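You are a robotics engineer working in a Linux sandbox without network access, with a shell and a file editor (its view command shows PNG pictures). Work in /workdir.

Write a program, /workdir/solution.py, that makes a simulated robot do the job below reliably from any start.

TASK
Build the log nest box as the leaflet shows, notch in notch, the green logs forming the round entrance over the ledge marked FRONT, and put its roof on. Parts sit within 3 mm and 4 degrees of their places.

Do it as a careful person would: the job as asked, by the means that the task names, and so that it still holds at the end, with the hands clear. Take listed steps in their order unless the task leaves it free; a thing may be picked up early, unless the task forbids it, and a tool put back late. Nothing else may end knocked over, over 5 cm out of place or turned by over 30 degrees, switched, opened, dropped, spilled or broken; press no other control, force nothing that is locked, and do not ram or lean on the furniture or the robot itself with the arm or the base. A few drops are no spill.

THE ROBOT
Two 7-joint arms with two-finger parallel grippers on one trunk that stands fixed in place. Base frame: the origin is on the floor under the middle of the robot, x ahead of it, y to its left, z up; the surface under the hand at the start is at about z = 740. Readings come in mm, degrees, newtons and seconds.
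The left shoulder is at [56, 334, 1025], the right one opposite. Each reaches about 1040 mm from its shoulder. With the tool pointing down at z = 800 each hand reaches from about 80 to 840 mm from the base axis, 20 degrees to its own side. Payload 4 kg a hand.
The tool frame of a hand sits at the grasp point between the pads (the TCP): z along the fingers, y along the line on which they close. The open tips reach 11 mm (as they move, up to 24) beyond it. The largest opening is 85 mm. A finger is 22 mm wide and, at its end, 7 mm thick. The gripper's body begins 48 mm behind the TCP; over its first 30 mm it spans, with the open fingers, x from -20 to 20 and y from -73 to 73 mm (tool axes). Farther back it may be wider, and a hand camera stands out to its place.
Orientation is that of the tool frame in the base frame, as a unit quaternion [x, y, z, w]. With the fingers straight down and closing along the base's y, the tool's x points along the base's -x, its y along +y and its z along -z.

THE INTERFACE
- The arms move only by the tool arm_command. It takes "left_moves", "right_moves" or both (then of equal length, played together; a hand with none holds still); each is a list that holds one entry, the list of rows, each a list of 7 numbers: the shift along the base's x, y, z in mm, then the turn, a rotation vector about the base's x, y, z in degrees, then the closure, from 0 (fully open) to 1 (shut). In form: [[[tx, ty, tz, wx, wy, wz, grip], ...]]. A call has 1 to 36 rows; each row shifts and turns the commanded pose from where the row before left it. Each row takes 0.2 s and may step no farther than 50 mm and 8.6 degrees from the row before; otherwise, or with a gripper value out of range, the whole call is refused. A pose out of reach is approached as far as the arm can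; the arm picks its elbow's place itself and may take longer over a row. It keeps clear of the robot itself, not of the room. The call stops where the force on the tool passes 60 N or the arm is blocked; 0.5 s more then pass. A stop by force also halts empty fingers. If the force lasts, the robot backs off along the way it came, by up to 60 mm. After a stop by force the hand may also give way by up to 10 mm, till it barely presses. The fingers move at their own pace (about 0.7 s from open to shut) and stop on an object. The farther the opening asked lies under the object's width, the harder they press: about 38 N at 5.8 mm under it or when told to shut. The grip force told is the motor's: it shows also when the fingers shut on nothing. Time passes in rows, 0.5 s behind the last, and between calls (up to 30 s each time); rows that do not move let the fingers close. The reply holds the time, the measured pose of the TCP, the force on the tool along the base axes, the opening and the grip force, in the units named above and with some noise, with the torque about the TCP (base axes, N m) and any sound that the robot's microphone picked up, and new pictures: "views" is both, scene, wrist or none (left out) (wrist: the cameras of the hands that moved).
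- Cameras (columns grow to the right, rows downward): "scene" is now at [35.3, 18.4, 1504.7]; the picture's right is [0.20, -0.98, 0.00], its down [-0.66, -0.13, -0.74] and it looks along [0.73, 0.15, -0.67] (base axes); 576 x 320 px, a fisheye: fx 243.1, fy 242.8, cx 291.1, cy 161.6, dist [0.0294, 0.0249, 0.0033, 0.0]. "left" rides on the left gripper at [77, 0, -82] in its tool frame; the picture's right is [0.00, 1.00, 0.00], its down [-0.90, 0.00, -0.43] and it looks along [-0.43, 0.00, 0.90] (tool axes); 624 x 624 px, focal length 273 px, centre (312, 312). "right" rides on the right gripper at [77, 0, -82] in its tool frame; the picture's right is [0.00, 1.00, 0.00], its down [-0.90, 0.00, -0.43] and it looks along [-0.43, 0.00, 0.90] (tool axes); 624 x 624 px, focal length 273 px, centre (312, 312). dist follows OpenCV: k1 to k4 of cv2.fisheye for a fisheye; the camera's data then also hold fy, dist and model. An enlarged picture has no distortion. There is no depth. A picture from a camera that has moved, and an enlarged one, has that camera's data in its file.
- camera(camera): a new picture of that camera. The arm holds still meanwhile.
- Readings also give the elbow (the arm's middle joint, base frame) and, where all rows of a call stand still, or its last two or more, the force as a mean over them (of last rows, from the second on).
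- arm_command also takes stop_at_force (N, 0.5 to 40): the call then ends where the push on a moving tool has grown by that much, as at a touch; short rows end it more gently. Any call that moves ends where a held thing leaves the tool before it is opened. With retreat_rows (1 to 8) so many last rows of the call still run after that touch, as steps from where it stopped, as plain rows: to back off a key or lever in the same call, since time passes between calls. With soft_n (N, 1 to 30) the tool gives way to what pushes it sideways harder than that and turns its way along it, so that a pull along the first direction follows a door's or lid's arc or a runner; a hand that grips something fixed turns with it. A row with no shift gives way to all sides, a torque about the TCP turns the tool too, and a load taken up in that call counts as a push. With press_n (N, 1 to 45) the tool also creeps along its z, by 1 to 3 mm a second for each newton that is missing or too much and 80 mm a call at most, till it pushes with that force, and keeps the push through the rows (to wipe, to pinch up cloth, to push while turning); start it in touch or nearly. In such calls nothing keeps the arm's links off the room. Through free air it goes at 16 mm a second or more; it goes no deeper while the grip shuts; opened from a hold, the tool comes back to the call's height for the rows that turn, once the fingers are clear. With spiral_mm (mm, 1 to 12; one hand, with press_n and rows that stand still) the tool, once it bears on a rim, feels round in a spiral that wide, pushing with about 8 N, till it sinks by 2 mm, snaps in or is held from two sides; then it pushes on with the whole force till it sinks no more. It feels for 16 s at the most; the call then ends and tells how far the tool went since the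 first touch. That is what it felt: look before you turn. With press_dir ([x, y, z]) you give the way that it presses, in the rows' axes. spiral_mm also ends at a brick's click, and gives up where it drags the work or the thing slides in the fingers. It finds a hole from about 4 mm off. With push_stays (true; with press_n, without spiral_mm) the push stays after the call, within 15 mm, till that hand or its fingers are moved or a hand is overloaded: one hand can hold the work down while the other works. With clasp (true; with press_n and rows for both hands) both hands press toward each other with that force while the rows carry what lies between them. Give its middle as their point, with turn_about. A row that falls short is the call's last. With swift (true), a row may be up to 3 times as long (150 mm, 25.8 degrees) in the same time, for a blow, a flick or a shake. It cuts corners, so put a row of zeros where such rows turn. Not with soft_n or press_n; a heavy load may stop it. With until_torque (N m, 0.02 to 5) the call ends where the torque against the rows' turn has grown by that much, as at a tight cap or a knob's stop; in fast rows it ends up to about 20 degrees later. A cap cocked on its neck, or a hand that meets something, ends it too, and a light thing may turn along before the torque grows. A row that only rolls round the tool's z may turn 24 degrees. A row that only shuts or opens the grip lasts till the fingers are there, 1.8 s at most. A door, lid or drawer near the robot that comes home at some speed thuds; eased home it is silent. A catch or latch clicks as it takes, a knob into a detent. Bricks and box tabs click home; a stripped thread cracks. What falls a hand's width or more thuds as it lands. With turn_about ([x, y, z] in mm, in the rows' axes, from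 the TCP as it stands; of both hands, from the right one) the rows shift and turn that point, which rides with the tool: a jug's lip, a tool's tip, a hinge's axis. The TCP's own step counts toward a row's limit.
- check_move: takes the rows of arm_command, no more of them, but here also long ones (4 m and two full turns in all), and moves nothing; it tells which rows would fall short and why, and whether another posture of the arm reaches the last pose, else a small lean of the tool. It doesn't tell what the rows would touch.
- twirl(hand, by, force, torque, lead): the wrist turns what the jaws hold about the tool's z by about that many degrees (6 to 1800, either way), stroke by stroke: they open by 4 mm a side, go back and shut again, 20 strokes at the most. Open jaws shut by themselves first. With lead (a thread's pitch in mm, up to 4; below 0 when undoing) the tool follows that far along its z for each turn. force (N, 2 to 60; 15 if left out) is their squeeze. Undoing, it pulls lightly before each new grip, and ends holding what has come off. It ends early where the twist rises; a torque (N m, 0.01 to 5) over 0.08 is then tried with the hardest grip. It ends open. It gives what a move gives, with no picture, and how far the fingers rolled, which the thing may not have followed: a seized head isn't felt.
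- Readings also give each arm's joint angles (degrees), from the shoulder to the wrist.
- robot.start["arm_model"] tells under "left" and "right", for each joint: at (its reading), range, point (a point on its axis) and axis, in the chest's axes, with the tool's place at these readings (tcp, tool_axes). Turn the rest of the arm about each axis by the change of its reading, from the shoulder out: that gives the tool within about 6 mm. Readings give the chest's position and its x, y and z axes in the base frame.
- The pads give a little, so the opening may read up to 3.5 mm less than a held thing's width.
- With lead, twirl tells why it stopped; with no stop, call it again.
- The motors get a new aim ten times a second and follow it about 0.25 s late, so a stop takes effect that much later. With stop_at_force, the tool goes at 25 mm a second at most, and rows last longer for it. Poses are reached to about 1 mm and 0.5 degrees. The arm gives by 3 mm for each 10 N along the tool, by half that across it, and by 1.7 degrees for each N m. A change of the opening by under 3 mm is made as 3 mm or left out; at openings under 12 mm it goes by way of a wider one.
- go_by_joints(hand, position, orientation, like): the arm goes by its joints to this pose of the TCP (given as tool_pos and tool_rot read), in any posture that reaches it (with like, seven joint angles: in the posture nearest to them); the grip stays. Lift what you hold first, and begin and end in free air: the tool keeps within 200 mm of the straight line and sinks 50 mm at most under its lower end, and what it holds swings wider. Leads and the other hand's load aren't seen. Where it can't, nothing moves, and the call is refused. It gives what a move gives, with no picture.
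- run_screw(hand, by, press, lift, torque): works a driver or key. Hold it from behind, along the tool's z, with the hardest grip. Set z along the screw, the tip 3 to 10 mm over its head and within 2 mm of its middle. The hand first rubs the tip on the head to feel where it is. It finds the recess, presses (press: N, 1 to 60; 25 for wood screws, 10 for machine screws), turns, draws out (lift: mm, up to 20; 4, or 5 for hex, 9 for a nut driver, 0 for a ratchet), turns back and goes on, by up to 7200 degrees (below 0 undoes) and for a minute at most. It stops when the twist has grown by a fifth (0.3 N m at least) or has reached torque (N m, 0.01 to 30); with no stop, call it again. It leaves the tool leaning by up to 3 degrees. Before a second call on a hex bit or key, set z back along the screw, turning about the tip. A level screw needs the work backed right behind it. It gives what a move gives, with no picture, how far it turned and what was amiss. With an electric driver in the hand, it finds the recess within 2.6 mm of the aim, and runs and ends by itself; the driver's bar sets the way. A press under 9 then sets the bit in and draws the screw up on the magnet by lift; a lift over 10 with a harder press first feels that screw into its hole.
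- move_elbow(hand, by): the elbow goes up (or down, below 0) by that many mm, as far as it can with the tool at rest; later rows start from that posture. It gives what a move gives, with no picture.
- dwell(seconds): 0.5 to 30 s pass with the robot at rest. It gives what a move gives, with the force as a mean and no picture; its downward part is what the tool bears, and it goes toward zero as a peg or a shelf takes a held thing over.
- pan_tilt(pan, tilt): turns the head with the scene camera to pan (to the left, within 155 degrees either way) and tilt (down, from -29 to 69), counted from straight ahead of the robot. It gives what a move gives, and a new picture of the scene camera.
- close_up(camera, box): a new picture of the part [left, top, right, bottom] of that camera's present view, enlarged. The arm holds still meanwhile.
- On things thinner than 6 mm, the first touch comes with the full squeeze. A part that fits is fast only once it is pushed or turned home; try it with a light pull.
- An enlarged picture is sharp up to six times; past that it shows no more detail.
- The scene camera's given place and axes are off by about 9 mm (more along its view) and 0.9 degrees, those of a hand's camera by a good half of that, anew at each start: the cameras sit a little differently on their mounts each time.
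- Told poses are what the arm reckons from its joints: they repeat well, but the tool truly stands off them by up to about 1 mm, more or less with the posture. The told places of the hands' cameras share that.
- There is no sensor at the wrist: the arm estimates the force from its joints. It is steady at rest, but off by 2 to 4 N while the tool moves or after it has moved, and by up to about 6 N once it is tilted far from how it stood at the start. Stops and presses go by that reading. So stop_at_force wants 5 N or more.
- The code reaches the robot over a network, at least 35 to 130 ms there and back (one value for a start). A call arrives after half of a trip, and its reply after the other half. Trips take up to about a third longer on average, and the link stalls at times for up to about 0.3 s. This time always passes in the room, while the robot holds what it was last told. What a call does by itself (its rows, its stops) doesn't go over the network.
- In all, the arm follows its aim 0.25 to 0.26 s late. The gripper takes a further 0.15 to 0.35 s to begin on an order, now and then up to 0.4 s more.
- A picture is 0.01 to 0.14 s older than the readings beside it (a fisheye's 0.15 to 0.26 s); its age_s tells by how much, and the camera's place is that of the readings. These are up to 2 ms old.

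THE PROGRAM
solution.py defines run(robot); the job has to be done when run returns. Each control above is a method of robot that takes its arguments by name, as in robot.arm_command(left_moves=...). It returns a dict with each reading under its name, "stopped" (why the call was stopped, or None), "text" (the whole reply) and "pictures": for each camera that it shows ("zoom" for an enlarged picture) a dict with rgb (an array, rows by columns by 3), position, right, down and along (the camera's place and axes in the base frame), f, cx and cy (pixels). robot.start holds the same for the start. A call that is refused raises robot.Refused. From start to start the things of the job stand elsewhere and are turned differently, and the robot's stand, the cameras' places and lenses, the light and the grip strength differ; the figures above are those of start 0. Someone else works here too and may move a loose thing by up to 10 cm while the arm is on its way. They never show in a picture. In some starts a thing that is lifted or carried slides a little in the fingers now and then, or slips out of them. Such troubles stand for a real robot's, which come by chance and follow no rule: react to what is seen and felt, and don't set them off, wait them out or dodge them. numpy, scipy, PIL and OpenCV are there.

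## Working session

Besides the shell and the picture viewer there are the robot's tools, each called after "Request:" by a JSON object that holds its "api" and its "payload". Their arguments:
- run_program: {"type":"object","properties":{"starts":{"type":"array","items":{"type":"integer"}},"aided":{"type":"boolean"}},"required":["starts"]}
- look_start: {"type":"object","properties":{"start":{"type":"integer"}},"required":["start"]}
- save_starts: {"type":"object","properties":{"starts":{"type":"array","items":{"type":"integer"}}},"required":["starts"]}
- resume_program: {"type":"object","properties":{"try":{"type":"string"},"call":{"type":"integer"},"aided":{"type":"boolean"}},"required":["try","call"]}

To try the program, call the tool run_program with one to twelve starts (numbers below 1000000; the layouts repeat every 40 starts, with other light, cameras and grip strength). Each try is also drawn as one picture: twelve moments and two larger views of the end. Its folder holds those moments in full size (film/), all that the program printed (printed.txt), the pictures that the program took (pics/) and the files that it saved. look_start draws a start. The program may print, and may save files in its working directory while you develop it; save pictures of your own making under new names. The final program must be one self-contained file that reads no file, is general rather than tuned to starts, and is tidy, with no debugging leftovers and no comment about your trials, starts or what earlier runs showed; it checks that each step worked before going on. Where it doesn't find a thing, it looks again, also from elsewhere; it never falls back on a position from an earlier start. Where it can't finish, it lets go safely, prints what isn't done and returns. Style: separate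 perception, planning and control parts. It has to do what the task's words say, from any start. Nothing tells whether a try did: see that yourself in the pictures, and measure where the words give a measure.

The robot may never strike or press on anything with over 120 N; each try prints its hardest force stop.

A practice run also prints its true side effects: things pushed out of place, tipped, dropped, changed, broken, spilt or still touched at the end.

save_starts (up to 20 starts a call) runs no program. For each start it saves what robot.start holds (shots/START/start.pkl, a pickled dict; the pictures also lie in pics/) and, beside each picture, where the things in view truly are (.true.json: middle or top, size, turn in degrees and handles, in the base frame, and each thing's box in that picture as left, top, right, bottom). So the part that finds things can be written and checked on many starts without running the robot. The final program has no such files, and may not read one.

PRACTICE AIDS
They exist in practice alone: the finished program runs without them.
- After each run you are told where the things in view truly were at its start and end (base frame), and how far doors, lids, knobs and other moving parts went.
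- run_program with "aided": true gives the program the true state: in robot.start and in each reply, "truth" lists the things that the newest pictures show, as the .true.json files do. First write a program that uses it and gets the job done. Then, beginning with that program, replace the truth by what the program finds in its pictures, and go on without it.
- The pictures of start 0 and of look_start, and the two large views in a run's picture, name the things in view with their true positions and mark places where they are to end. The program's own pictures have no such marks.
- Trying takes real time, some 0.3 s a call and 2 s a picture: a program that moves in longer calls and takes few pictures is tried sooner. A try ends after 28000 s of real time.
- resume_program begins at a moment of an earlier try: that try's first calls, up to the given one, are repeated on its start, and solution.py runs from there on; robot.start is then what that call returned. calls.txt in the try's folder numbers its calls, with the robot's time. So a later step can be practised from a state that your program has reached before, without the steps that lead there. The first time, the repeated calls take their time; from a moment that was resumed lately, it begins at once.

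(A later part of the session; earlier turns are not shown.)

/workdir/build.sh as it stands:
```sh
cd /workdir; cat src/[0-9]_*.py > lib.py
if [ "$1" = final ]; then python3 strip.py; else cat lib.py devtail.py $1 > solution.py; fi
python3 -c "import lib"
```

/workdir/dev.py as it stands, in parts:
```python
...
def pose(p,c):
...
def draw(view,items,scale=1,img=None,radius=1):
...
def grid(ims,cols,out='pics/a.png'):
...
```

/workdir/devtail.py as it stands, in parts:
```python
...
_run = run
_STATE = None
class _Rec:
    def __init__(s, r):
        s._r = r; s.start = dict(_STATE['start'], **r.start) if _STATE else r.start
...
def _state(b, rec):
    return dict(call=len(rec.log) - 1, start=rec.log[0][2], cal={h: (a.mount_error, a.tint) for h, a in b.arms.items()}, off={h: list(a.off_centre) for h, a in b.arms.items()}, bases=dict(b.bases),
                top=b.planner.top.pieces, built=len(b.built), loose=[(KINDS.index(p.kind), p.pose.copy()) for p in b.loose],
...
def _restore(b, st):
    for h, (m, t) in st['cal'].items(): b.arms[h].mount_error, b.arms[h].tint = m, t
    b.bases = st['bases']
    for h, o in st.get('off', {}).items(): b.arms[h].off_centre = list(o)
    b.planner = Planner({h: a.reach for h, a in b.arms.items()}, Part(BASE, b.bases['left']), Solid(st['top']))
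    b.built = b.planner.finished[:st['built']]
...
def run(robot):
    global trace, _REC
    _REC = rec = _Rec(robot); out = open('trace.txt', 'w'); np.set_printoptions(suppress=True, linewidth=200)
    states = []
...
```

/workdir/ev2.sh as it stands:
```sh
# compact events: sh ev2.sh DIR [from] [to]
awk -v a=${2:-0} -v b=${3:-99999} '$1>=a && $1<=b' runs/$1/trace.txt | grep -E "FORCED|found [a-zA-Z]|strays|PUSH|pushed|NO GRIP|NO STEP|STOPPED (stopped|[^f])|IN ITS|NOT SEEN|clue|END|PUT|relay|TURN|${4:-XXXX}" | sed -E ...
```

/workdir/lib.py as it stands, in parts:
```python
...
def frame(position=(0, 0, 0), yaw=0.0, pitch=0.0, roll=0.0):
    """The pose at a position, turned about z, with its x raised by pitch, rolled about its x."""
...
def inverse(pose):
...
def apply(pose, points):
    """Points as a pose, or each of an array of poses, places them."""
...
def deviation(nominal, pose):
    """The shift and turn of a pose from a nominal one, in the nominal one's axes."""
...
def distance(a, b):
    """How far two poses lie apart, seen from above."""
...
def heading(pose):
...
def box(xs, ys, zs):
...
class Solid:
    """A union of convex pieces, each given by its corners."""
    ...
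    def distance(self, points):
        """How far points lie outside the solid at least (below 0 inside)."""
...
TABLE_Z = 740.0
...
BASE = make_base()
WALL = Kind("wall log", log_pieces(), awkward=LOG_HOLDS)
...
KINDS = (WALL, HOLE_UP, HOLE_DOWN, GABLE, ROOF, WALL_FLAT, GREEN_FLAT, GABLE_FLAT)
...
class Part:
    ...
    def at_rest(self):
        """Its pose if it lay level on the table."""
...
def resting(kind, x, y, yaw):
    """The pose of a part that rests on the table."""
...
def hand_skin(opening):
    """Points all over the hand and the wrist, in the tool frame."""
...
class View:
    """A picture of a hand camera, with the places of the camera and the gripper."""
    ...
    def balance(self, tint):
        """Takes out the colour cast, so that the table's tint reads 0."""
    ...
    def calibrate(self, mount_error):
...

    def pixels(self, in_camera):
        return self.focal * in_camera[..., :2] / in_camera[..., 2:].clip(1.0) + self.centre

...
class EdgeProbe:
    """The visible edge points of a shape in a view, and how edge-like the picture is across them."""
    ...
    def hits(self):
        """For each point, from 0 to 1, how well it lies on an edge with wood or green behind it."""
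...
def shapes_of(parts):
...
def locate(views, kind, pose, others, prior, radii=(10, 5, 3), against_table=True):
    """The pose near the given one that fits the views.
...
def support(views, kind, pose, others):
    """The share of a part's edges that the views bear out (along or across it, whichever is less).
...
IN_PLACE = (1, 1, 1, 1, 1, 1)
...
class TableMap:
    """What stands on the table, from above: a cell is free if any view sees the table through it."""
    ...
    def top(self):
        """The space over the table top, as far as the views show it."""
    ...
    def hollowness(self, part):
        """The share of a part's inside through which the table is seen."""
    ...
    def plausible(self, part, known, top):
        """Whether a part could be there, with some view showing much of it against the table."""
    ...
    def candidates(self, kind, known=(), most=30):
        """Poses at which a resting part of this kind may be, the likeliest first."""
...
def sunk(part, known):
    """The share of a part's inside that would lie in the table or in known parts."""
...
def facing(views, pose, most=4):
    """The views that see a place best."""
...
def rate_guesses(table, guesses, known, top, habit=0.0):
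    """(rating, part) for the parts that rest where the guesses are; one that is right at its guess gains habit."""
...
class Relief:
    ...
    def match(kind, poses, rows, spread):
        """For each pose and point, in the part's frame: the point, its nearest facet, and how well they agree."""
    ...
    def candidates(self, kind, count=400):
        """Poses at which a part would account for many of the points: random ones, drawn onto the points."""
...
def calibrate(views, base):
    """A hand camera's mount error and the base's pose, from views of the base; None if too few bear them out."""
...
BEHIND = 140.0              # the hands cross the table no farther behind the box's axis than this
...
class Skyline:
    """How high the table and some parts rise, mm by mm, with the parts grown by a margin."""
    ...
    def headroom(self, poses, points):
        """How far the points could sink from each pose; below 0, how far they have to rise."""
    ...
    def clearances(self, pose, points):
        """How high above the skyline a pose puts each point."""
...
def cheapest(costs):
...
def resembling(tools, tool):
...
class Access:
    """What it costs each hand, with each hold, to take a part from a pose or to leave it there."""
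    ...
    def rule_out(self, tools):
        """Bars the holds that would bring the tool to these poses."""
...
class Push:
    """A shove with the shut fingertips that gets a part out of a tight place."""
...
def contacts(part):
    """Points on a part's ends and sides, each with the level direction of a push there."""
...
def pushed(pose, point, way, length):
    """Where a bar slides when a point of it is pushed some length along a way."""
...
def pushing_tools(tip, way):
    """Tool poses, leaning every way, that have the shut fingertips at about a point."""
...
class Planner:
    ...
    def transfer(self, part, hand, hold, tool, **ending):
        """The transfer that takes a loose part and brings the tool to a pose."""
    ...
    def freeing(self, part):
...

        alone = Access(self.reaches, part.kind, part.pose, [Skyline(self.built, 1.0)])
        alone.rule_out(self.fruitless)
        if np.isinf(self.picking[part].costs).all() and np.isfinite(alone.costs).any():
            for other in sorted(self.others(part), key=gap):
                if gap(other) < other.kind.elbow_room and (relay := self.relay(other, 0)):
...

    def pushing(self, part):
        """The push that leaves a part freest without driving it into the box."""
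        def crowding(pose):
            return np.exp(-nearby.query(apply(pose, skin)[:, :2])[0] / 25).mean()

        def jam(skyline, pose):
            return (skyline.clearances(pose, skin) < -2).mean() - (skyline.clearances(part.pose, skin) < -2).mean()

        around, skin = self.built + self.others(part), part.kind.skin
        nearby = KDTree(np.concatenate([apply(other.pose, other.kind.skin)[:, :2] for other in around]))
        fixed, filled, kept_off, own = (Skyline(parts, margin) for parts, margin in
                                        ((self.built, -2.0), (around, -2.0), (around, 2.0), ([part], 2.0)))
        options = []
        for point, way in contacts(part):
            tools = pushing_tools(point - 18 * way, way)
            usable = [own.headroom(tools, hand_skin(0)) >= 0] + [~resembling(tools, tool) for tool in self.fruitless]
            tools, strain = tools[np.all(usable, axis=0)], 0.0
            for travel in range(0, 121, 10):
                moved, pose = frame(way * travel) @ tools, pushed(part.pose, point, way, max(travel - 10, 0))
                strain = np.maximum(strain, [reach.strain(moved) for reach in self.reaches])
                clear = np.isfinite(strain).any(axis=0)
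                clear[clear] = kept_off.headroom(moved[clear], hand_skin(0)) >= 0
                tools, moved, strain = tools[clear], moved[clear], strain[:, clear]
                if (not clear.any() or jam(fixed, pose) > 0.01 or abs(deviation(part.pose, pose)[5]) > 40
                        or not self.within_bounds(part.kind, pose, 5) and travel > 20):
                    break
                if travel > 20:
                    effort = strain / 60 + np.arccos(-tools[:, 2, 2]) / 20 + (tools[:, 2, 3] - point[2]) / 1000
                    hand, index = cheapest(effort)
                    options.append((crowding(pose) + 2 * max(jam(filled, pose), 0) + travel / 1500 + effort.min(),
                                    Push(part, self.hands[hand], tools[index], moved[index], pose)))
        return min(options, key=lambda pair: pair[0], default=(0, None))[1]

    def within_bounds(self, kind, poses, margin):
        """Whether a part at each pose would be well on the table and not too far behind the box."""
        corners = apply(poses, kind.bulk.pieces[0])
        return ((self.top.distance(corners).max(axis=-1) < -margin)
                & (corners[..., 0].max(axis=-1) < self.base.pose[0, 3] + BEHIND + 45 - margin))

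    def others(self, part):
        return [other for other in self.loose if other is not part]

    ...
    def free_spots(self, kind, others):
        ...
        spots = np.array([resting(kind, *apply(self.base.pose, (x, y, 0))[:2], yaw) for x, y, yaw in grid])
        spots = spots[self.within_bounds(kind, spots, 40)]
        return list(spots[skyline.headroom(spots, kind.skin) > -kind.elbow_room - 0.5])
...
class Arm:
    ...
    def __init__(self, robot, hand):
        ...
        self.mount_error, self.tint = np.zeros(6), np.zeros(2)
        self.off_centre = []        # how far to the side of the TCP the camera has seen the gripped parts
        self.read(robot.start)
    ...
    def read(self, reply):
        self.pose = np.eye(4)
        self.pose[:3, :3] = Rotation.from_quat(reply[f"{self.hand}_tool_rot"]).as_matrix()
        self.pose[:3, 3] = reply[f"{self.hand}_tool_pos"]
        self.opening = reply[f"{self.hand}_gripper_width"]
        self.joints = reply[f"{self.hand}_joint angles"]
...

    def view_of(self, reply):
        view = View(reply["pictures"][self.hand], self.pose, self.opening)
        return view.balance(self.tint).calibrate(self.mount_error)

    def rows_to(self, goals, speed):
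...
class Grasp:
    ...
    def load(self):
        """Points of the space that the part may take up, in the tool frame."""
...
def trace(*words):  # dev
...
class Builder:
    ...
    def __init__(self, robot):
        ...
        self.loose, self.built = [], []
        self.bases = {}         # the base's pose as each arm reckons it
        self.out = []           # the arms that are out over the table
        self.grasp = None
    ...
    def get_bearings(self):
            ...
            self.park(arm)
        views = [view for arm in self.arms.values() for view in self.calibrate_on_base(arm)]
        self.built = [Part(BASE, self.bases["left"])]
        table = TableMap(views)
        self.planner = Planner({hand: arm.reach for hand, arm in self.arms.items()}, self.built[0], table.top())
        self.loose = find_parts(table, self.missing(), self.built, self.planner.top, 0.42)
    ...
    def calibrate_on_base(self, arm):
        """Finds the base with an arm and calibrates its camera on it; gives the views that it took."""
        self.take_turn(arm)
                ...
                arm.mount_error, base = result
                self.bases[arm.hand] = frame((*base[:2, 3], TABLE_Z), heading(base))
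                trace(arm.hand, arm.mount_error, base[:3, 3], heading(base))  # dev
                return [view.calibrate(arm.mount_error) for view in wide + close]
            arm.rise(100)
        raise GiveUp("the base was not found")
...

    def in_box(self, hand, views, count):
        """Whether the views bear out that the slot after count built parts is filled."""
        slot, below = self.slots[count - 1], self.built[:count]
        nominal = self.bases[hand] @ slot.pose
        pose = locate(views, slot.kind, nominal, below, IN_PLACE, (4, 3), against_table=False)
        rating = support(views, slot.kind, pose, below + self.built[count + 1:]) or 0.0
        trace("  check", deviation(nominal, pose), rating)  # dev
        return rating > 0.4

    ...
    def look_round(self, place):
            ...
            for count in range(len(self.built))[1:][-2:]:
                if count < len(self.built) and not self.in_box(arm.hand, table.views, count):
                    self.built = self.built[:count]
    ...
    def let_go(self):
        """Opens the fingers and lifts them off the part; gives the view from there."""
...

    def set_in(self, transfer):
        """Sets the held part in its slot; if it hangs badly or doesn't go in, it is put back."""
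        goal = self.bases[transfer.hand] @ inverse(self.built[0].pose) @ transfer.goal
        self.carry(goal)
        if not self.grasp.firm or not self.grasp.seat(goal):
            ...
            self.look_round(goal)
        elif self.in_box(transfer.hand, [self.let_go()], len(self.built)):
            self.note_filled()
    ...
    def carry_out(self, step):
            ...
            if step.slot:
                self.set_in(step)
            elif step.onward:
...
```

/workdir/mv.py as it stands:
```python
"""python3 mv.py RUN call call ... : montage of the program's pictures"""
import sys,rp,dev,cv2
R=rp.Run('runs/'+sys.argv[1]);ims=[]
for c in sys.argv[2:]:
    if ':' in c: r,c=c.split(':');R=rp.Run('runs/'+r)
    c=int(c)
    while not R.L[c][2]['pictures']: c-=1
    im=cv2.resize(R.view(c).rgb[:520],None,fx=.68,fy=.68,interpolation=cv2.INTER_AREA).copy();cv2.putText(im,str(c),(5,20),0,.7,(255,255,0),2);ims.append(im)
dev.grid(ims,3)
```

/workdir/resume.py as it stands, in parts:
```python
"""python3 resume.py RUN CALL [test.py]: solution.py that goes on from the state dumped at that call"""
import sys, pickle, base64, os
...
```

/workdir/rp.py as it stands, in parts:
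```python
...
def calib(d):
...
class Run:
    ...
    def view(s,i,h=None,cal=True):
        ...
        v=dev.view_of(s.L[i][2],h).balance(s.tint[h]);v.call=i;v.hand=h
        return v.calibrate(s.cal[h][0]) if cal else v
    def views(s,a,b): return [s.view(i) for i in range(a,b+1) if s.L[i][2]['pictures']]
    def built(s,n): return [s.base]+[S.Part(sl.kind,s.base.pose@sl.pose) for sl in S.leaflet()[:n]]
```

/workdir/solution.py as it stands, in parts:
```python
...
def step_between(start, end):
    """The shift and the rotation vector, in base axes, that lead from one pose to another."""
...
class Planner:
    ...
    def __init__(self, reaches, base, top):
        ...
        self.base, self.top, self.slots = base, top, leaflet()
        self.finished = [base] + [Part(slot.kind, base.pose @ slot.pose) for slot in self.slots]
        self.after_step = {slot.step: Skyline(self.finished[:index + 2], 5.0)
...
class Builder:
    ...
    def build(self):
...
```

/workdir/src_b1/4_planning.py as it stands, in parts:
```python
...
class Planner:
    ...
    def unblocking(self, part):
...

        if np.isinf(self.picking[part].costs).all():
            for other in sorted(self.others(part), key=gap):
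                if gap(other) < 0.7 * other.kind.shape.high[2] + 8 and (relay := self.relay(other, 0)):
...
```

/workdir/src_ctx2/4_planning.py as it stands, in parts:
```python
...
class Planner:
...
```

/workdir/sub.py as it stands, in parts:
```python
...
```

View /workdir/pics/a.png

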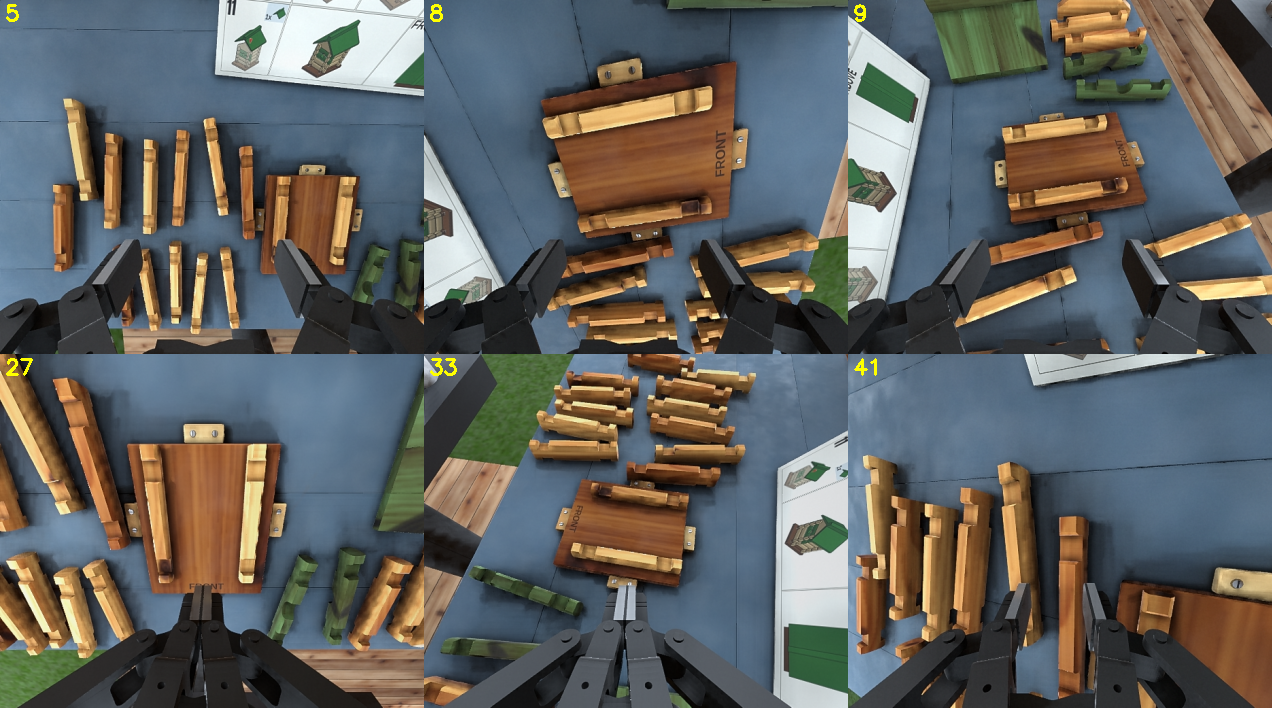

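```bash
cd /workdir && cat > t45.py <<'E'
import pickle,numpy as np,lib as S,rp,dev
np.set_printoptions(suppress=True,precision=1,linewidth=200)
R=rp.Run('runs/016_start59');st=pickle.load(open('runs/016_start59/states.pkl','rb'))
print({h:np.round(o,1) for h,o in st[-1]['off'].items()})
T=S.TableMap(R.views(1,23));top=S.Solid(st[0]['top']);loose=[S.Part(S.KINDS[k],p) for k,p in st[0]['loose']];known=[R.base]+loose
p=S.Part(S.WALL,S.resting(S.WALL,715,122,4))
print([(c[:2,3],S.heading(c)) for c in T.candidates(S.WALL,known)])
print(T.hollowness(p),S.sunk(p,known),T.plausible(p,known,top))
vs=S.facing(T.views,p.pose,3);print([v.call for v in vs])
q=S.locate(vs,S.WALL,p.pose,known,S.ON_TABLE,(8,5,3));print(q[:3,3],S.heading(q),S.support(vs,S.WALL,q,known),T.hollowness(S.Part(S.WALL,q)),[S.support([v],S.WALL,q,known) for v in vs])
print([(round(r,2),x.pose[:2,3]) for r,x in S.rate_guesses(T,[S.Part(S.WALL,c) for c in T.candidates(S.WALL,known)],known,top)])
for v in T.views:
    print(v.call,S.TableMap([v]).hollowness(p).round(2),end='; ')
E
python3 t45.py
```

```text
{'left': array([-0.1, -0.4, -0.3, -0.7,  0.4,  0.5,  0.1, -0. ,  0.1,  0.1, -0.1,  0. ,  0.2, -0.1, -0.1,  0.1, -0.4,  0.3,  0.2, -0.3]), 'right': array([-1. , -0.5,  0.2, -0.9,  0.2, -0.5, -0.2, -0.2, -0.1,  0.3, -0.1,  0.3, -0.1,  0.7, -0.2])}
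[(array([714., 120.]), 4.0), (array([ 405., -468.]), -88.0), (array([ 930., -648.]), 0.0), (array([ 999., -720.]), 88.0), (array([ 657., -651.]), 0.0), (array([ 405., -516.]), -88.0), (array([ 684., -651.]), 0.0), (array([ 687., -651.]), 0.0), (array([ 690., -651.]), 0.0), (array([ 693., -651.]), 0.0), (array([ 696., -651.]), 0.0), (array([ 699., -651.]), 0.0), (array([ 702., -651.]), 0.0), (array([ 705., -651.]), 0.0), (array([ 708., -651.]), 0.0), (array([ 711., -651.]), 0.0), (array([ 714., -651.]), 0.0), (array([ 717., -651.]), 0.0), (array([ 720., -651.]), 0.0), (array([ 723., -651.]), 0.0), (array([ 726., -651.]), 0.0), (array([ 729., -651.]), 0.0), (array([ 732., -651.]), 0.0), (array([ 735., -651.]), 0.0), (array([ 738., -651.]), 0.0), (array([ 741., -651.]), 0.0), (array([ 744., -651.]), 0.0), (array([ 747., -651.]), 0.0), (array([ 750., -651.]), 0.0), (array([ 753., -651.]), 0.0)]
0.00048123195380173246 0.0 True
[22, 9, 10]
[715.6 121.5 756. ] 4.612053998681018 0.3151838 0.0 [np.float32(0.2154381), np.float32(0.5529135), np.float32(0.20826854)]
[(np.float64(0.32), array([715.6, 121.5])), (np.float64(-1.02), array([696. , 119.7])), (np.float64(-0.68), array([733.8, 123. ]))]
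3 0.0; 4 0.0; 5 0.0; 6 0.0; 7 0.0; 8 0.0; 9 0.0; 10 0.0; 11 0.0; 12 0.0; 14 0.0; 15 0.0; 16 0.0; 17 0.0; 18 0.0; 19 0.0; 20 0.0; 21 0.0; 22 0.0; 23 0.0; 
```

```bash
cd /workdir && cat >> t45.py <<'E'
print()
for v in S.facing(T.views,q,20):
    pr=S.EdgeProbe(v,S.WALL.shape,q,S.shapes_of(known),3);h=pr.hits()
    s=q[:3,3]-v.camera[:3,3]
    print(v.call,round(np.linalg.norm(s)),round(np.degrees(np.arccos(-s[2]/np.linalg.norm(s)))),len(h),h[pr.lengthwise].mean().round(2),h[~pr.lengthwise].mean().round(2),h[pr.outline].mean().round(2))
ims=[]
for c in (22,9,10):
    v=R.view(c);u=v.pixels(S.apply(S.inverse(v.camera),q[:3,3])).astype(int).clip((110,70),(514,554))
    ims.append(dev.draw(v,[(S.WALL.shape,q,S.shapes_of(known))],3)[3*(u[1]-70):3*(u[1]+70),3*(u[0]-110):3*(u[0]+110)])
dev.grid(ims,2)
E
python3 t45.py 2>&1 | tail -n +8
```

```text
22 234 19 461 0.22 0.77 0.51
9 251 11 368 0.55 0.88 0.82
10 265 23 509 0.21 0.65 0.3
5 353 12 502 0.75 0.8 0.95
8 283 40 378 0.25 0.78 0.49
11 302 36 469 0.03 0.51 0.19
20 306 35 424 0.07 0.65 0.27
19 309 36 491 0.46 0.54 0.54
7 379 24 516 0.19 0.62 0.32
21 322 39 436 0.08 0.67 0.35
6 397 30 481 0.77 0.73 0.89
18 415 33 481 0.13 0.66 0.38
23 375 48 435 0.62 0.79 0.76
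4 442 39 436 0.76 0.77 0.93
12 377 49 423 0.05 0.74 0.35
16 475 42 416 0.1 0.81 0.46
3 502 47 322 0.86 0.83 0.92
```

View /workdir/pics/a.png

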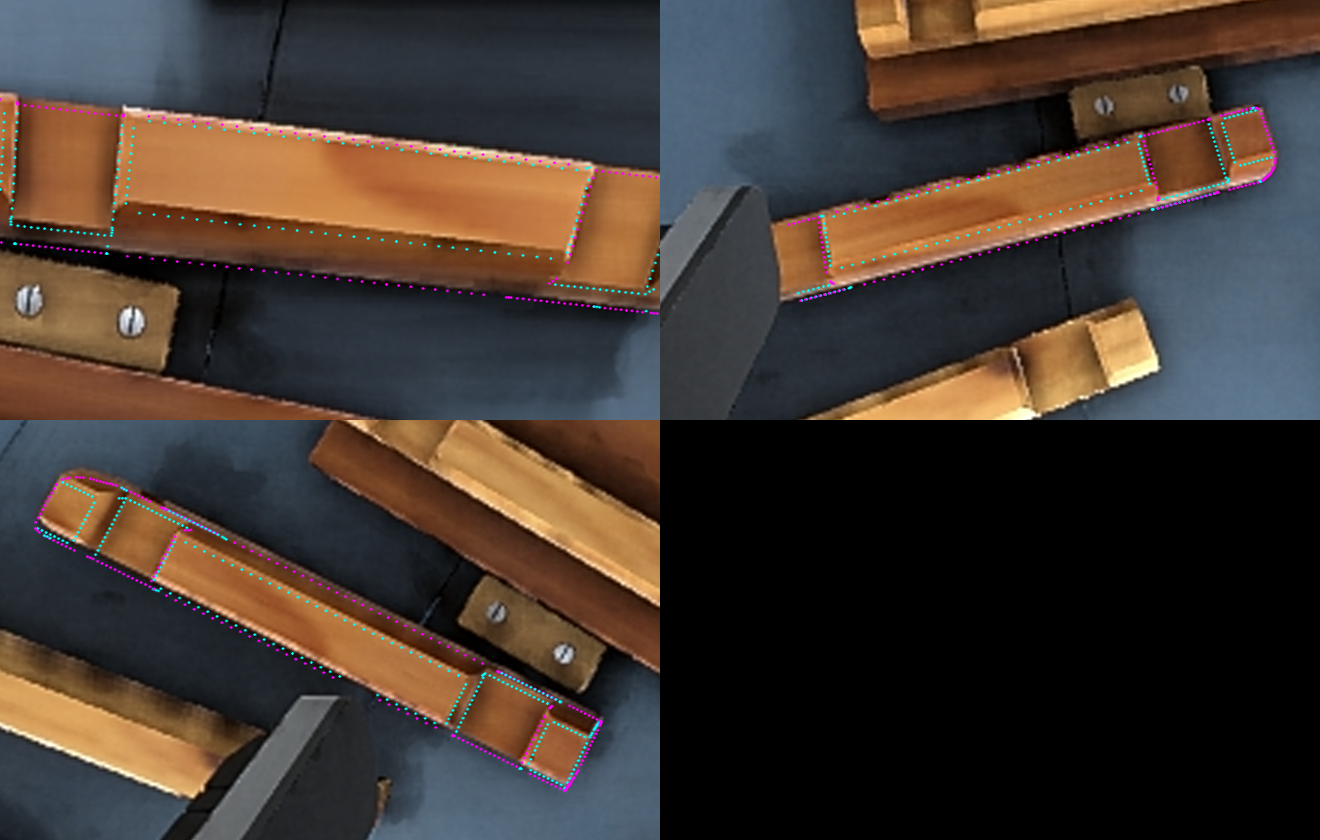

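```bash
cd /workdir && cat > t46.py <<'E'
import glob,re,numpy as np,rp
X=[]
for d in sorted(glob.glob('runs/01[256]_*')):
    c=rp.calib(d);z={'left':[],'right':[]};k={'left':[],'right':[]};h=None
    for l in open(d+'/trace.txt'):
        m=re.match(r'\d+ step \d+, \w+ \w+ log \w+ (left|right)',l)
        if m: h=m[1]
        elif re.match(r'\d+ (step|relay|TURN|PUT|STOP)',l): h=None
        m=re.match(r'\d+   set False \[(.*?)\] \[(.*?)\]',l)
        if m and h: z[h].append(float(m[1].split()[2]))
        m=re.match(r'\d+   check \[(.*?)\]',l)
        if m and h: k[h].append(float(m[1].split()[2]))
    for h in z:
        if len(z[h])>3 and c[h][1][2]>737 and k[h]: X.append((c[h][1][2]-740,np.median(z[h]),np.median(k[h])))
X=np.array(X);print(len(X),X.mean(0),X.std(0),np.corrcoef(X.T).round(2),np.polyfit(X[:,0],X[:,1],1),np.polyfit(X[:,0],X[:,2],1))
E
python3 t46.py
```

```text
45 [-0.36  0.39 -0.18] [0.48 0.44 0.39] [[1.   0.23 0.77]
 [0.23 1.   0.05]
 [0.77 0.05 1.  ]] [0.21 0.46] [0.62 0.03]
```

```bash
cd /workdir && python3 - <<'E'
from sub import *
sub(3,'''    def pixels(self, in_camera):''','''    def reframe(self, correction):
        self.told, self.camera, self.tool = (correction @ pose for pose in (self.told, self.camera, self.tool))
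        return self

    def pixels(self, in_camera):''')
sub(5,'''        self.off_centre = [] ''','''        self.correction = np.eye(4)     # from this arm's reckoning to the one that both arms share
        self.off_centre = []     ''')
sub(5,'''        self.pose = np.eye(4)
        self.pose[:3, :3] = Rotation.from_quat(reply[f"{self.hand}_tool_rot"]).as_matrix()
        self.pose[:3, 3] = reply[f"{self.hand}_tool_pos"]
''','''        self.told = frame(reply[f"{self.hand}_tool_pos"])
        self.told[:3, :3] = Rotation.from_quat(reply[f"{self.hand}_tool_rot"]).as_matrix()
''')
sub(5,'''    def view_of(self, reply):
        view = View(reply["pictures"][self.hand], self.pose, self.opening)
        return view.balance(self.tint).calibrate(self.mount_error)
''','''    @property
    def pose(self):
        return self.correction @ self.told

    def view_of(self, reply):
        view = View(reply["pictures"][self.hand], self.told, self.opening)
        return view.balance(self.tint).calibrate(self.mount_error).reframe(self.correction)
''')
sub(6,'''        self.bases = {}         # the base's pose as each arm reckons it
''','')
sub(6,'''        views = [view for arm in self.arms.values() for view in self.calibrate_on_base(arm)]
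        self.built = [Part(BASE, self.bases["left"])]
        table = TableMap(views)
''','''        views, base = [], None
        for arm in self.arms.values():
            reckoned, seen = self.calibrate_on_base(arm)
            base = reckoned if base is None else base
            arm.correction = base @ inverse(reckoned)
            arm.commanded = arm.correction @ arm.commanded
            views += [view.calibrate(arm.mount_error).reframe(arm.correction) for view in seen]
        self.built = [Part(BASE, base)]
        table = TableMap(views)
''')
sub(6,'''calibrates its camera on it; gives the views that it took."""''','''calibrates its camera on it; gives the base's pose and the views taken."""''')
sub(6,'''                self.bases[arm.hand] = frame((*base[:2, 3], TABLE_Z), heading(base))
                trace(arm.hand, arm.mount_error, base[:3, 3], heading(base))  # dev
                return [view.calibrate(arm.mount_error) for view in wide + close]
''','''                trace(arm.hand, arm.mount_error, base[:3, 3], heading(base))  # dev
                return frame((*base[:2, 3], TABLE_Z), heading(base)), wide + close
''')
sub(6,'''    def in_box(self, hand, views, count):
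        """Whether the views bear out that the slot after count built parts is filled."""
        slot, below = self.slots[count - 1], self.built[:count]
        nominal = self.bases[hand] @ slot.pose
        pose = locate(views, slot.kind, nominal, below, IN_PLACE, (4, 3), against_table=False)
        rating = support(views, slot.kind, pose, below + self.built[count + 1:]) or 0.0
        trace("  check", deviation(nominal, pose), rating)  # dev
''','''    def in_box(self, views, count):
        """Whether the views bear out that the slot after count built parts is filled."""
        goal, below = self.planner.finished[count], self.built[:count]
        pose = locate(views, goal.kind, goal.pose, below, IN_PLACE, (4, 3), against_table=False)
        rating = support(views, goal.kind, pose, below + self.built[count + 1:]) or 0.0
        trace("  check", deviation(goal.pose, pose), rating)  # dev
''')
sub(6,'self.in_box(arm.hand, table.views, count)','self.in_box(table.views, count)')
sub(6,'''    def set_in(self, transfer):
        """Sets the held part in its slot; if it hangs badly or doesn't go in, it is put back."""
        goal = self.bases[transfer.hand] @ inverse(self.built[0].pose) @ transfer.goal
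''','''    def set_in(self, goal):
        """Sets the held part in its slot; if it hangs badly or doesn't go in, it is put back."""
''')
sub(6,'self.in_box(transfer.hand, [self.let_go()], len(self.built))','self.in_box([self.let_go()], len(self.built))')
sub(6,'self.set_in(step)','self.set_in(step.goal)')
t=open('devtail.py').read()
t=t.replace("bases=dict(b.bases),","bases={h: inverse(a.correction) @ b.built[0].pose for h, a in b.arms.items()},")
t=t.replace("    b.bases = st['bases']\n","    for h, a in b.arms.items():\n        a.correction = st['bases']['left'] @ inverse(st['bases'][h]); a.commanded = a.pose\n")
t=t.replace("Part(BASE, b.bases['left'])","Part(BASE, st['bases']['left'])")
open('devtail.py','w').write(t)
t=open('rp.py').read()
t=t.replace("return v.calibrate(s.cal[h][0]) if cal else v","return v.calibrate(s.cal[h][0]).reframe(s.base.pose@S.inverse(S.frame((*s.cal[h][1][:2],740),s.cal[h][2]))) if cal else v")
open('rp.py','w').write(t)
E
sh build.sh; python3 t45.py 2>&1 | sed -n '4,6p' | cut -c1-200
```

```text
[22, 9, 10]
[715.8 119.6 756. ] 4.230547777636334 0.84361315 0.0 [np.float32(0.83036476), np.float32(0.76415867), np.float32(0.7695809)]
[(np.float64(0.84), array([715.8, 119.6]))]
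```

```bash
cd /workdir && python3 - <<'E'
from sub import *
sub(4,'''        alone = Access(self.reaches, part.kind, part.pose, [Skyline(self.built, 1.0)])
        alone.rule_out(self.fruitless)
        if np.isinf(self.picking[part].costs).all() and np.isfinite(alone.costs).any():
''','''        if np.isinf(self.picking[part].costs).all():
''')
between(4,'''    def pushing(self, part):''','''    def others(self, part):''','''    def pushing(self, part):
        """The push that leaves a part easiest to take, without driving it into the box or out of bounds."""
        def hindrance(pose):
            crowding = np.exp(-nearby.query(apply(pose, skin)[:, :2])[0] / 25).mean()
            grip = Access(self.reaches, part.kind, pose, [roomy]).costs.min()
            return crowding + 2 * max(jam(filled, pose), 0) + min(grip / 40, 0.6)

        def jam(skyline, pose):
            return (skyline.clearances(pose, skin) < -2).mean() - (skyline.clearances(part.pose, skin) < -2).mean()

        def trespass(pose):
            return max(self.beyond_bounds(part.kind, pose) + 20, 0)

        around, skin = self.built + self.others(part), part.kind.skin
        nearby = KDTree(np.concatenate([apply(other.pose, other.kind.skin)[:, :2] for other in around]))
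        fixed, own = Skyline(self.built, -2.0), Skyline([part], 2.0)
        filled, kept_off, roomy = (Skyline(around, margin) for margin in (-2.0, 2.0, 4.0))
        height = part.pose[2, 3] - part.at_rest()[2, 3]
        options = []
        for point, way in contacts(part):
            tools = pushing_tools(point - 18 * way, way)
            usable = [own.headroom(tools, hand_skin(0)) >= 0] + [~resembling(tools, tool) for tool in self.fruitless]
            tools, strain = tools[np.all(usable, axis=0)], 0.0
            for travel in range(0, 121, 10):
                moved, pose = frame(way * travel) @ tools, pushed(part.pose, point, way, max(travel - 10, 0))
                fallen = frame(way * height * travel / 120) @ pose
                strain = np.maximum(strain, [reach.strain(moved) for reach in self.reaches])
                clear = np.isfinite(strain).any(axis=0)
                clear[clear] = kept_off.headroom(moved[clear], hand_skin(0)) >= 0
                tools, moved, strain = tools[clear], moved[clear], strain[:, clear]
                if (not clear.any() or jam(fixed, pose) > 0.01 or abs(deviation(part.pose, pose)[5]) > 40
                        or trespass(fallen) > trespass(part.pose) + 10):
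                    break
                if travel > 20:
                    effort = strain / 60 + np.arccos(-tools[:, 2, 2]) / 20 + (tools[:, 2, 3] - point[2]) / 1000
                    hand, index = cheapest(effort)
                    cost = hindrance(pose) + trespass(fallen) / 100 + travel * (1 + height / 20) / 1500 + effort.min()
                    options.append((cost, Push(part, self.hands[hand], tools[index], moved[index], pose)))
        return min(options, key=lambda pair: pair[0], default=(0, None))[1]

    def beyond_bounds(self, kind, poses):
        """How far a part at each pose would stand over the table's edge or too far behind the box."""
        corners = apply(poses, kind.bulk.pieces[0])
        return np.maximum(self.top.distance(corners), corners[..., 0] - self.base.pose[0, 3] - BEHIND - 45).max(axis=-1)

''')
sub(4,'spots = spots[self.within_bounds(kind, spots, 40)]','spots = spots[self.beyond_bounds(kind, spots) < -40]')
E
sh build.sh; python3 t44.py 016_start42:364 016_start42:384 016_start47:583 016_start52:490 016_start52:530 016_start52:570 016_start47:184 016_start47:493
```

```text
016_start42:364 PUSH WALLFLAT left [727.  81. 896.] tip [627.  82. 892.] by [30. -0.  0.] -> [747.  81. 896.] 179 2.0 s
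016_start42:384 PUSH WALLFLAT left [900.  75. 770.] tip [976.  99. 790.] by [-11. -79.   0.] -> [897.  54. 770.] -46 1.5 s
016_start47:583 relay roof right [ 794. -384.  740.] hold [-17.   0.  96.] -> [595. 200. 740.] 0.8 s
016_start52:490 PUSH GABLEFLAT right [ 754. -189.  765.] tip [ 834. -243.  790.] by [-75.  50.   0.] -> [ 687. -144.  765.] 146 1.8 s
016_start52:530 relay roof right [ 807. -289.  740.] hold [-7.  0. 96.] -> [545. 301. 740.] 1.1 s
016_start52:570 relay roof right [ 807. -289.  740.] hold [-7.  0. 96.] -> [545. 301. 740.] 1.1 s
016_start47:184 PUSH up right [719. -10. 810.] tip [762. -63. 863.] by [  0. 110.   0.] -> [719.  45. 810.] -152 2.0 s
016_start47:493 PUSH WALLFLAT left [733.  24. 750.] tip [833.  23. 753.] by [-120.    2.    0.] -> [623.  26. 750.] -1 2.4 s
```

```bash
cd /workdir && python3 - <<'E'
from sub import *
sub(4,"or abs(deviation(part.pose, pose)[5]) > 40","or abs(step_between(part.pose, pose)[5]) > 40")
sub(4,'''            usable = [own.headroom(tools, hand_skin(0)) >= 0] + [~resembling(tools, tool) for tool in self.fruitless]
            tools, strain''','''            usable = [own.headroom(tools, hand_skin(0)) >= 0, tools[:, 0, 3] < self.back]
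            usable += [~resembling(tools, tool) for tool in self.fruitless]
            tools, strain''')
sub(4,"corners[..., 0] - self.base.pose[0, 3] - BEHIND - 45).max","corners[..., 0] - self.back).max")
sub(4,'''        self.finished = [base]''','''        self.back = base.pose[0, 3] + BEHIND + 45       # parts are kept this side of the leaflet
        self.finished = [base]''')
t=open('devtail.py').read()
t=t.replace("_STATE = None\n","_STATE = None\n_STATES = []\n").replace("    global trace, _REC\n","    global trace, _REC, _STATE\n    if _STATES: _STATE = min(_STATES, key=lambda s: np.abs(np.r_[robot.start['left_tool_pos'], robot.start['right_tool_pos']] - s['where']).max())\n")
open('devtail.py','w').write(t)
open('resume.py','w').write('''"""python3 resume.py RUN:CALL ... [test.py]: solution.py that goes on from the states dumped at these calls"""
import sys, pickle, base64, os, numpy as np
out=[]
for a in [a for a in sys.argv[1:] if ':' in a]:
    r,c=a.split(':');S=pickle.load(open(f'runs/{r}/states.pkl','rb'));st=[s for s in S if s['call']==int(c)]
    if not st: print([(s['call'],s['at'][:5]) for s in S]);continue
    L=pickle.load(open(f'runs/{r}/log.pkl','rb'))[int(c)][2]
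    out.append(dict(st[0],where=np.r_[L['left_tool_pos'],L['right_tool_pos']]));print(a,st[0]['at'])
os.system('sh build.sh '+' '.join(a for a in sys.argv[1:] if ':' not in a))
open('solution.py','a').write('\\n_STATES = pickle.loads(base64.b64decode(%r))\\n' % base64.b64encode(pickle.dumps(out)))
''')
E
python3 resume.py 016_start42:364 016_start47:583 016_start52:490; python3 t44.py 016_start42:384 016_start47:184
```

```text
016_start42:364 next_step
016_start47:583 next_step
016_start52:490 next_step
016_start42:384 None 1.4 s
016_start47:184 PUSH up right [719. -10. 810.] tip [782. -49. 874.] by [-60.  37.   0.] -> [668.  22. 810.] 148 2.0 s
```

Request:
{"api": "resume_program", "payload": {"try": "016_start42", "call": 364}}

```text
start 42: the program ran to its end; ended at 1414 s after 153 calls; force stops 0; side effects: none; picture: runs/017_start42/film.png
truly, at the start (base frame, mm): wall log middle [563.0, 194.0, 756.0], turned 0.0 degrees; wall log middle [586.0, 257.0, 756.0], turned -2.0 degrees; wall log middle [593.0, 313.0, 756.0], turned -1.0 degrees; wall log middle [591.0, 373.0, 756.0], turned 0.0 degrees; wall log middle [573.0, 422.0, 756.0], turned -5.0 degrees; wall log middle [593.0, 517.0, 756.0], turned 5.0 degrees; wall log middle [857.0, 192.0, 756.0], turned 0.0 degrees; wall log middle [797.0, 249.0, 756.0], turned 1.0 degrees; entrance log middle [561.0, -68.0, 756.0], turned -5.0 degrees; wall log middle [780.0, 299.0, 756.0], turned -8.0 degrees; wall log middle [780.0, 361.0, 756.0], turned -1.0 degrees; wall log middle [826.0, 411.0, 756.0], turned -7.0 degrees; entrance log middle [564.0, -156.0, 756.0], turned 6.0 degrees; wall log middle [792.0, 490.0, 756.0], turned -10.0 degrees; wall log middle [580.0, -217.0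, 756.0], turned -4.0 degrees; wall log middle [579.0, -277.0, 756.0], turned 4.0 degrees
truly, at the end (base frame, mm): wall log middle [771.0, 49.0, 838.0], turned 91.0 degrees; wall log middle [657.0, 48.0, 772.0], turned -90.0 degrees; wall log middle [714.0, 106.0, 789.0], turned 1.0 degrees; wall log middle [713.0, 106.0, 821.0], turned 1.0 degrees; wall log middle [711.0, 105.0, 854.0], turned 1.0 degrees; wall log middle [711.0, 104.0, 887.0], turned 1.0 degrees; wall log middle [656.0, 47.0, 805.0], turned 91.0 degrees; wall log middle [715.0, -10.0, 789.0], turned 1.0 degrees; entrance log middle [655.0, 46.0, 838.0], turned 91.0 degrees; wall log middle [714.0, -10.0, 821.0], turned 1.0 degrees; wall log middle [714.0, -11.0, 854.0], turned 1.0 degrees; wall log middle [773.0, 49.0, 772.0], turned -90.0 degrees; entrance log middle [654.0, 45.0, 870.0], turned -89.0 degrees; wall log middle [711.0, 30.0, 829.0], turned -146.0 degrees; wall log middle [772.0, 49.0, 805.0], turned -89.0 degrees; wall log middle [771.0, 48.0, 870.0], turned 91.0 degrees
Stopped early: no part that fits is within reach
Not done: step 9, right wall log; step 10, back gable; step 10, front gable; step 11, roof
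```

Request:
{"api": "resume_program", "payload": {"try": "016_start47", "call": 583}}

```text
start 47: the program ran to its end; ended at 1798 s after 116 calls; force stops 0; side effects: none; picture: runs/018_start47/film.png
truly, at the start (base frame, mm): wall log middle [574.0, 54.0, 756.0], turned -5.0 degrees; wall log middle [576.0, 122.0, 756.0], turned 0.0 degrees; wall log middle [581.0, 171.0, 756.0], turned -2.0 degrees; wall log middle [599.0, 225.0, 756.0], turned 0.0 degrees; wall log middle [585.0, 263.0, 756.0], turned -1.0 degrees; wall log middle [662.0, 366.0, 756.0], turned 5.0 degrees; wall log middle [790.0, 35.0, 756.0], turned 3.0 degrees; wall log middle [770.0, 100.0, 756.0], turned 5.0 degrees; entrance log middle [695.0, -225.0, 756.0], turned 5.0 degrees; wall log middle [779.0, 173.0, 756.0], turned 1.0 degrees; wall log middle [791.0, 222.0, 756.0], turned -1.0 degrees; wall log middle [780.0, 263.0, 756.0], turned 1.0 degrees; entrance log middle [595.0, -281.0, 756.0], turned -6.0 degrees; wall log middle [729.0, 318.0, 756.0], turned 4.0 degrees; wall log middle [596.0, -360.0, 756.0], turned 10.0 degrees; wall log middle [585.0, -411.0, 756.0], turned 0.0 degrees
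truly, at the end (base frame, mm): wall log middle [715.0, -158.0, 789.0], turned 0.0 degrees; wall log middle [715.0, -157.0, 821.0], turned 0.0 degrees; wall log middle [715.0, -42.0, 789.0], turned 0.0 degrees; wall log middle [657.0, -100.0, 772.0], turned -90.0 degrees; entrance log middle [657.0, -100.0, 837.0], turned 90.0 degrees; wall log middle [715.0, -41.0, 821.0], turned 0.0 degrees; wall log middle [715.0, -42.0, 854.0], turned 0.0 degrees; wall log middle [715.0, -41.0, 886.0], turned -1.0 degrees; entrance log middle [657.0, -99.0, 870.0], turned 90.0 degrees; wall log middle [657.0, -100.0, 805.0], turned -90.0 degrees; wall log middle [715.0, -158.0, 854.0], turned 0.0 degrees; wall log middle [715.0, -157.0, 886.0], turned 0.0 degrees; gable middle [657.0, -99.0, 922.0], turned 90.0 degrees; gable middle [774.0, -100.0, 922.0], turned -90.0 degrees; nest box roof middle [715.0, -99.0, 941.0], turned -91.0 degrees
```

Request:
{"api": "resume_program", "payload": {"try": "016_start52", "call": 490}}

```text
start 52: the program ran to its end; ended at 1755 s after 155 calls; force stops 0; side effects: none; picture: runs/019_start52/film.png
truly, at the start (base frame, mm): wall log middle [570.0, 116.0, 756.0], turned -1.0 degrees; wall log middle [514.0, 181.0, 756.0], turned 0.0 degrees; wall log middle [520.0, 235.0, 756.0], turned -7.0 degrees; wall log middle [518.0, 287.0, 756.0], turned -1.0 degrees; wall log middle [521.0, 342.0, 756.0], turned -1.0 degrees; wall log middle [583.0, 476.0, 756.0], turned 6.0 degrees; wall log middle [755.0, 121.0, 756.0], turned 1.0 degrees; wall log middle [730.0, 192.0, 756.0], turned -2.0 degrees; entrance log middle [570.0, -140.0, 756.0], turned 6.0 degrees; wall log middle [735.0, 259.0, 756.0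], turned -1.0 degrees; wall log middle [740.0, 309.0, 756.0], turned 5.0 degrees; wall log middle [757.0, 374.0, 756.0], turned 2.0 degrees; entrance log middle [578.0, -200.0, 756.0], turned -2.0 degrees; wall log middle [766.0, 415.0, 756.0], turned 2.0 degrees; wall log middle [570.0, -264.0, 756.0], turned 8.0 degrees; wall log middle [537.0, -312.0, 756.0], turned 0.0 degrees
truly, at the end (base frame, mm): wall log middle [665.0, -58.0, 821.0], turned 0.0 degrees; wall log middle [665.0, -58.0, 854.0], turned 0.0 degrees; wall log middle [665.0, 58.0, 854.0], turned 0.0 degrees; wall log middle [607.0, 0.0, 772.0], turned -90.0 degrees; wall log middle [666.0, 58.0, 789.0], turned 0.0 degrees; entrance log middle [607.0, 0.0, 837.0], turned 90.0 degrees; wall log middle [607.0, 0.0, 805.0], turned -90.0 degrees; wall log middle [666.0, 58.0, 821.0], turned 0.0 degrees; wall log middle [665.0, 58.0, 886.0], turned 0.0 degrees; entrance log middle [607.0, 0.0, 870.0], turned 90.0 degrees; wall log middle [665.0, -58.0, 886.0], turned 0.0 degrees; wall log middle [665.0, -59.0, 789.0], turned 0.0 degrees; gable middle [606.0, 1.0, 922.0], turned -90.0 degrees; gable middle [723.0, 1.0, 922.0], turned -90.0 degrees; nest box roof middle [665.0, 1.0, 940.0], turned -90.0 degrees
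```

```bash
cd /workdir; for d in 017_start42 018_start47 019_start52; do echo == $d; sh ev2.sh $d 0 999 'grip [0-9]' | cut -c1-150| head -40; done
```

```text
== 017_start42
0 PUSH WALLFLAT left [727.3 81 896.2] [-0.6 -0 180 ] [626.8 82.1 916.1] [656.8 81.8 916.1] [747.3 80.8 896.2]
3 pushed False [0.2 0.2 0.2 -0.1 0.1 0.2] [0.4 -2 -0.4]
20 strays 
25 clue [978 219]
25 clue [966 -42]
32 strays 
37 clue [966 -45]
43 strays 
49 clue [975 186]
52 strays 
58 NO STEP
74 strays WALLFLAT [691 78 838] [1 74] 2 r568.86
85 PUSH WALLFLAT left [690.6 77.7 838.3] [-43.6 -0 180 ] [669.3 111 929.7] [670 81 929.7] [691 60.8 838.3]
89 pushed False [1.6 1.3 2.3 0.3 -0.1 -0.1] [2.3 0.7 2.3]
106 strays wall [703 70 836] [32 -58] -163 r844.86
106 PUSH wall left [703.5 70.2 836.1] [-41.5 -0 200 ] [642.1 71.3 916.2] [679.5 38.2 916.2] [724.4 51.7 836.1]
109 pushed False [-0.3 -0.8 -0.5 0.1 -0.2 0 ] [-0.3 -1.4 -0.4]
126 strays WALLFLAT [711 30 830] [-17 -52] -146 r711.82
126 NO STEP
141 strays WALLFLAT [711 31 830] [17 52] 34 r776.83
153 END 330 MB 151 s cpu
== 018_start47
0 relay roof right [793.9 -384.4 740 ] [-0 20 180] [-16.7 0 96.2] 38.0 [595.2 200.3 740 ]
4 grip 22.1 [-0.8 -0 0.1 0.1 0.2 -0.3] [-2.2 0.3 1.2]
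9 PUSH GABLEFLAT right [868.6 -245.9 766.7] [26.8 33.6 169.7] [899.9 -221.4 819.9] [870.9 -295.9 819.9] [851.1 -290.8 766.7]
12 pushed False [1.6 1.2 -0.2 -0.2 0.1 0.3] [-1.4 0.7 -0.1]
29 strays GABLEFLAT [859 -253 764] [22 -14] -41 r4180.86
29 relay GABLEFLAT right [859.1 -253.1 763.7] [-40.9 14 201.7] [0 0 8.7] 85.0 [745.3 -339.6 750 ]
33 grip 71.3 [1.1 -1.8 -2.4 -0.1 0.1 -0.2] [-1.5 -0.9 4.1]
53 found GABLEFLAT [746 -341 750] [0 -0] -0 r0.92 missing []
53 relay GABLEFLAT right [745.5 -340.7 750 ] [-0.3 10 180 ] [-0.9 0 10.4] 85.0 [745.3 -309.6 750 ]
57 grip 71.3 [0.2 0.3 -0.9 0.3 -0 -0 ] [-1.5 -0.1 1.3]
62 TURN GABLEFLAT right [745.3 -309.6 750 ] [-90 -0 180] [0 0 8.7] 85.0 [595.3 360 806.1]
66 grip 71.3 [0.1 -0.7 0.1 -0.1 -0.2 0.1] [-0.9 -0.4 1.5]
78 relay gable left [775.1 410.4 756 ] [0 10 180] [-2.4 0 35.5] 36.0 [505.3 -129.7 756 ]
82 grip 20.0 [0.1 0.3 -0.2 -0.3 -0.1 -0.1] [0.1 0.8 0.9]
92 grip 20.0 [-0.4 0.2 0.2 -0.2 -0.4 -0 ] [1.6 -1.8 1.3]
101 grip 20.0 [0.3 -0.5 0.6 -0 -0.1 -0.2] [-0.3 -1.1 1.4]
110 grip 22.1 [-0.1 0.4 -0 0.1 -0.1 0.2] [-0.1 1.1 2.8]
116 END 319 MB 33 s cpu
== 019_start52
0 PUSH GABLEFLAT right [753.6 -188.6 764.6] [-33.9 20 180 ] [827.6 -238.3 812.7] [752.9 -188.1 812.7] [687.3 -143.9 764.6]
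3 pushed False [-0.9 0.4 -0.3 -0 0 -0.1] [1 -1.6 0.4]
20 strays GABLEFLAT [717 -164 761] [19 12] 147 r3565.89
20 PUSH GABLEFLAT right [717.2 -164 761.1] [6.7 19.3 185.4] [706.6 -227.4 805.2] [749 -171.8 805.2] [741.3 -132.4 761.1]
23 pushed False [1.3 -0.5 0.8 0.1 0.2 0.1] [1.1 -1.3 -1.2]
40 strays GABLEFLAT [721 -152 758] [12 8] 155 r4025.86
40 PUSH GABLEFLAT right [721.1 -152 758.3] [62.2 17.2 190.3] [745.1 -112.8 777 ] [723 -157.6 777 ] [703.5 -187.9 758.3]
43 pushed False [0.7 0.2 0.2 -0.1 -0.2 -0.3] [1 1 -2.1]
60 strays GABLEFLAT [692 -184 761] [19 12] 171 r3282.90
60 relay GABLEFLAT right [691.5 -184.4 760.8] [-9.3 11.7 161.4] [0 0 8.7] 85.0 [604.5 -239.5 750 ]
64 grip 71.2 [-0.5 -0.1 -1.2 -0.1 0.1 -0.4] [0.1 1.3 2.3]
84 found GABLEFLAT [604 -239 750] [-0 0] 180 r0.88 missing []
84 TURN GABLEFLAT right [604.3 -238.6 750 ] [-0 0 180] [0 -0 8.7] 85.0 [544.8 360 796 ]
101 found GABLEFLAT [608 -303 750] [0 0] -174 r0.82 missing []
101 relay gable right [553.9 -379.1 756 ] [12.1 10 180 ] [-2.4 0 35.5] 36.0 [544 -539.4 756 ]
105 grip 20.1 [0 -0 -0.7 -0.1 0 -0.2] [0.5 1.5 0.1]
110 TURN GABLEFLAT right [607.7 -303.4 750 ] [5.5 0 180 ] [0 0 8.7] 85.0 [544.8 360 796 ]
114 grip 71.2 [0.6 0.6 -0.8 0 -0.1 -0.1] [0.8 -0.7 1.1]
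130 grip 20.1 [1.1 0.3 -0.7 -0.1 0 0 ] [-1.9 1.7 2.7]
140 grip 20.1 [0.4 -0.4 -0.8 0 0.2 0.2] [0.9 1.1 -0.6]
149 grip 21.9 [0 -0.2 0.6 0.1 -0.1 -0.2] [0.4 -0.2 0.5]
155 END 327 MB 71 s cpu
```

```bash
cd /workdir && python3 - <<'E'
import glob,cv2,dev,numpy as np
from PIL import Image
f=sorted(glob.glob('runs/017_start42/pics/*_left.png')+glob.glob('runs/017_start42/pics/*_right.png'));print(len(f),[x.split('/')[-1] for x in f[:4]])
ims=[]
for i in (2,5,8,11,14,70):
    im=cv2.resize(np.array(Image.open(f[i]).convert('RGB'))[:520],None,fx=.68,fy=.68,interpolation=cv2.INTER_AREA).copy();cv2.putText(im,f[i].split('/')[-1],(5,20),0,.7,(255,255,0),2);ims.append(im)
dev.grid(ims,3)
E
```

```text
134 ['414_left.png', '415_left.png', '421_left.png', '422_left.png']
```

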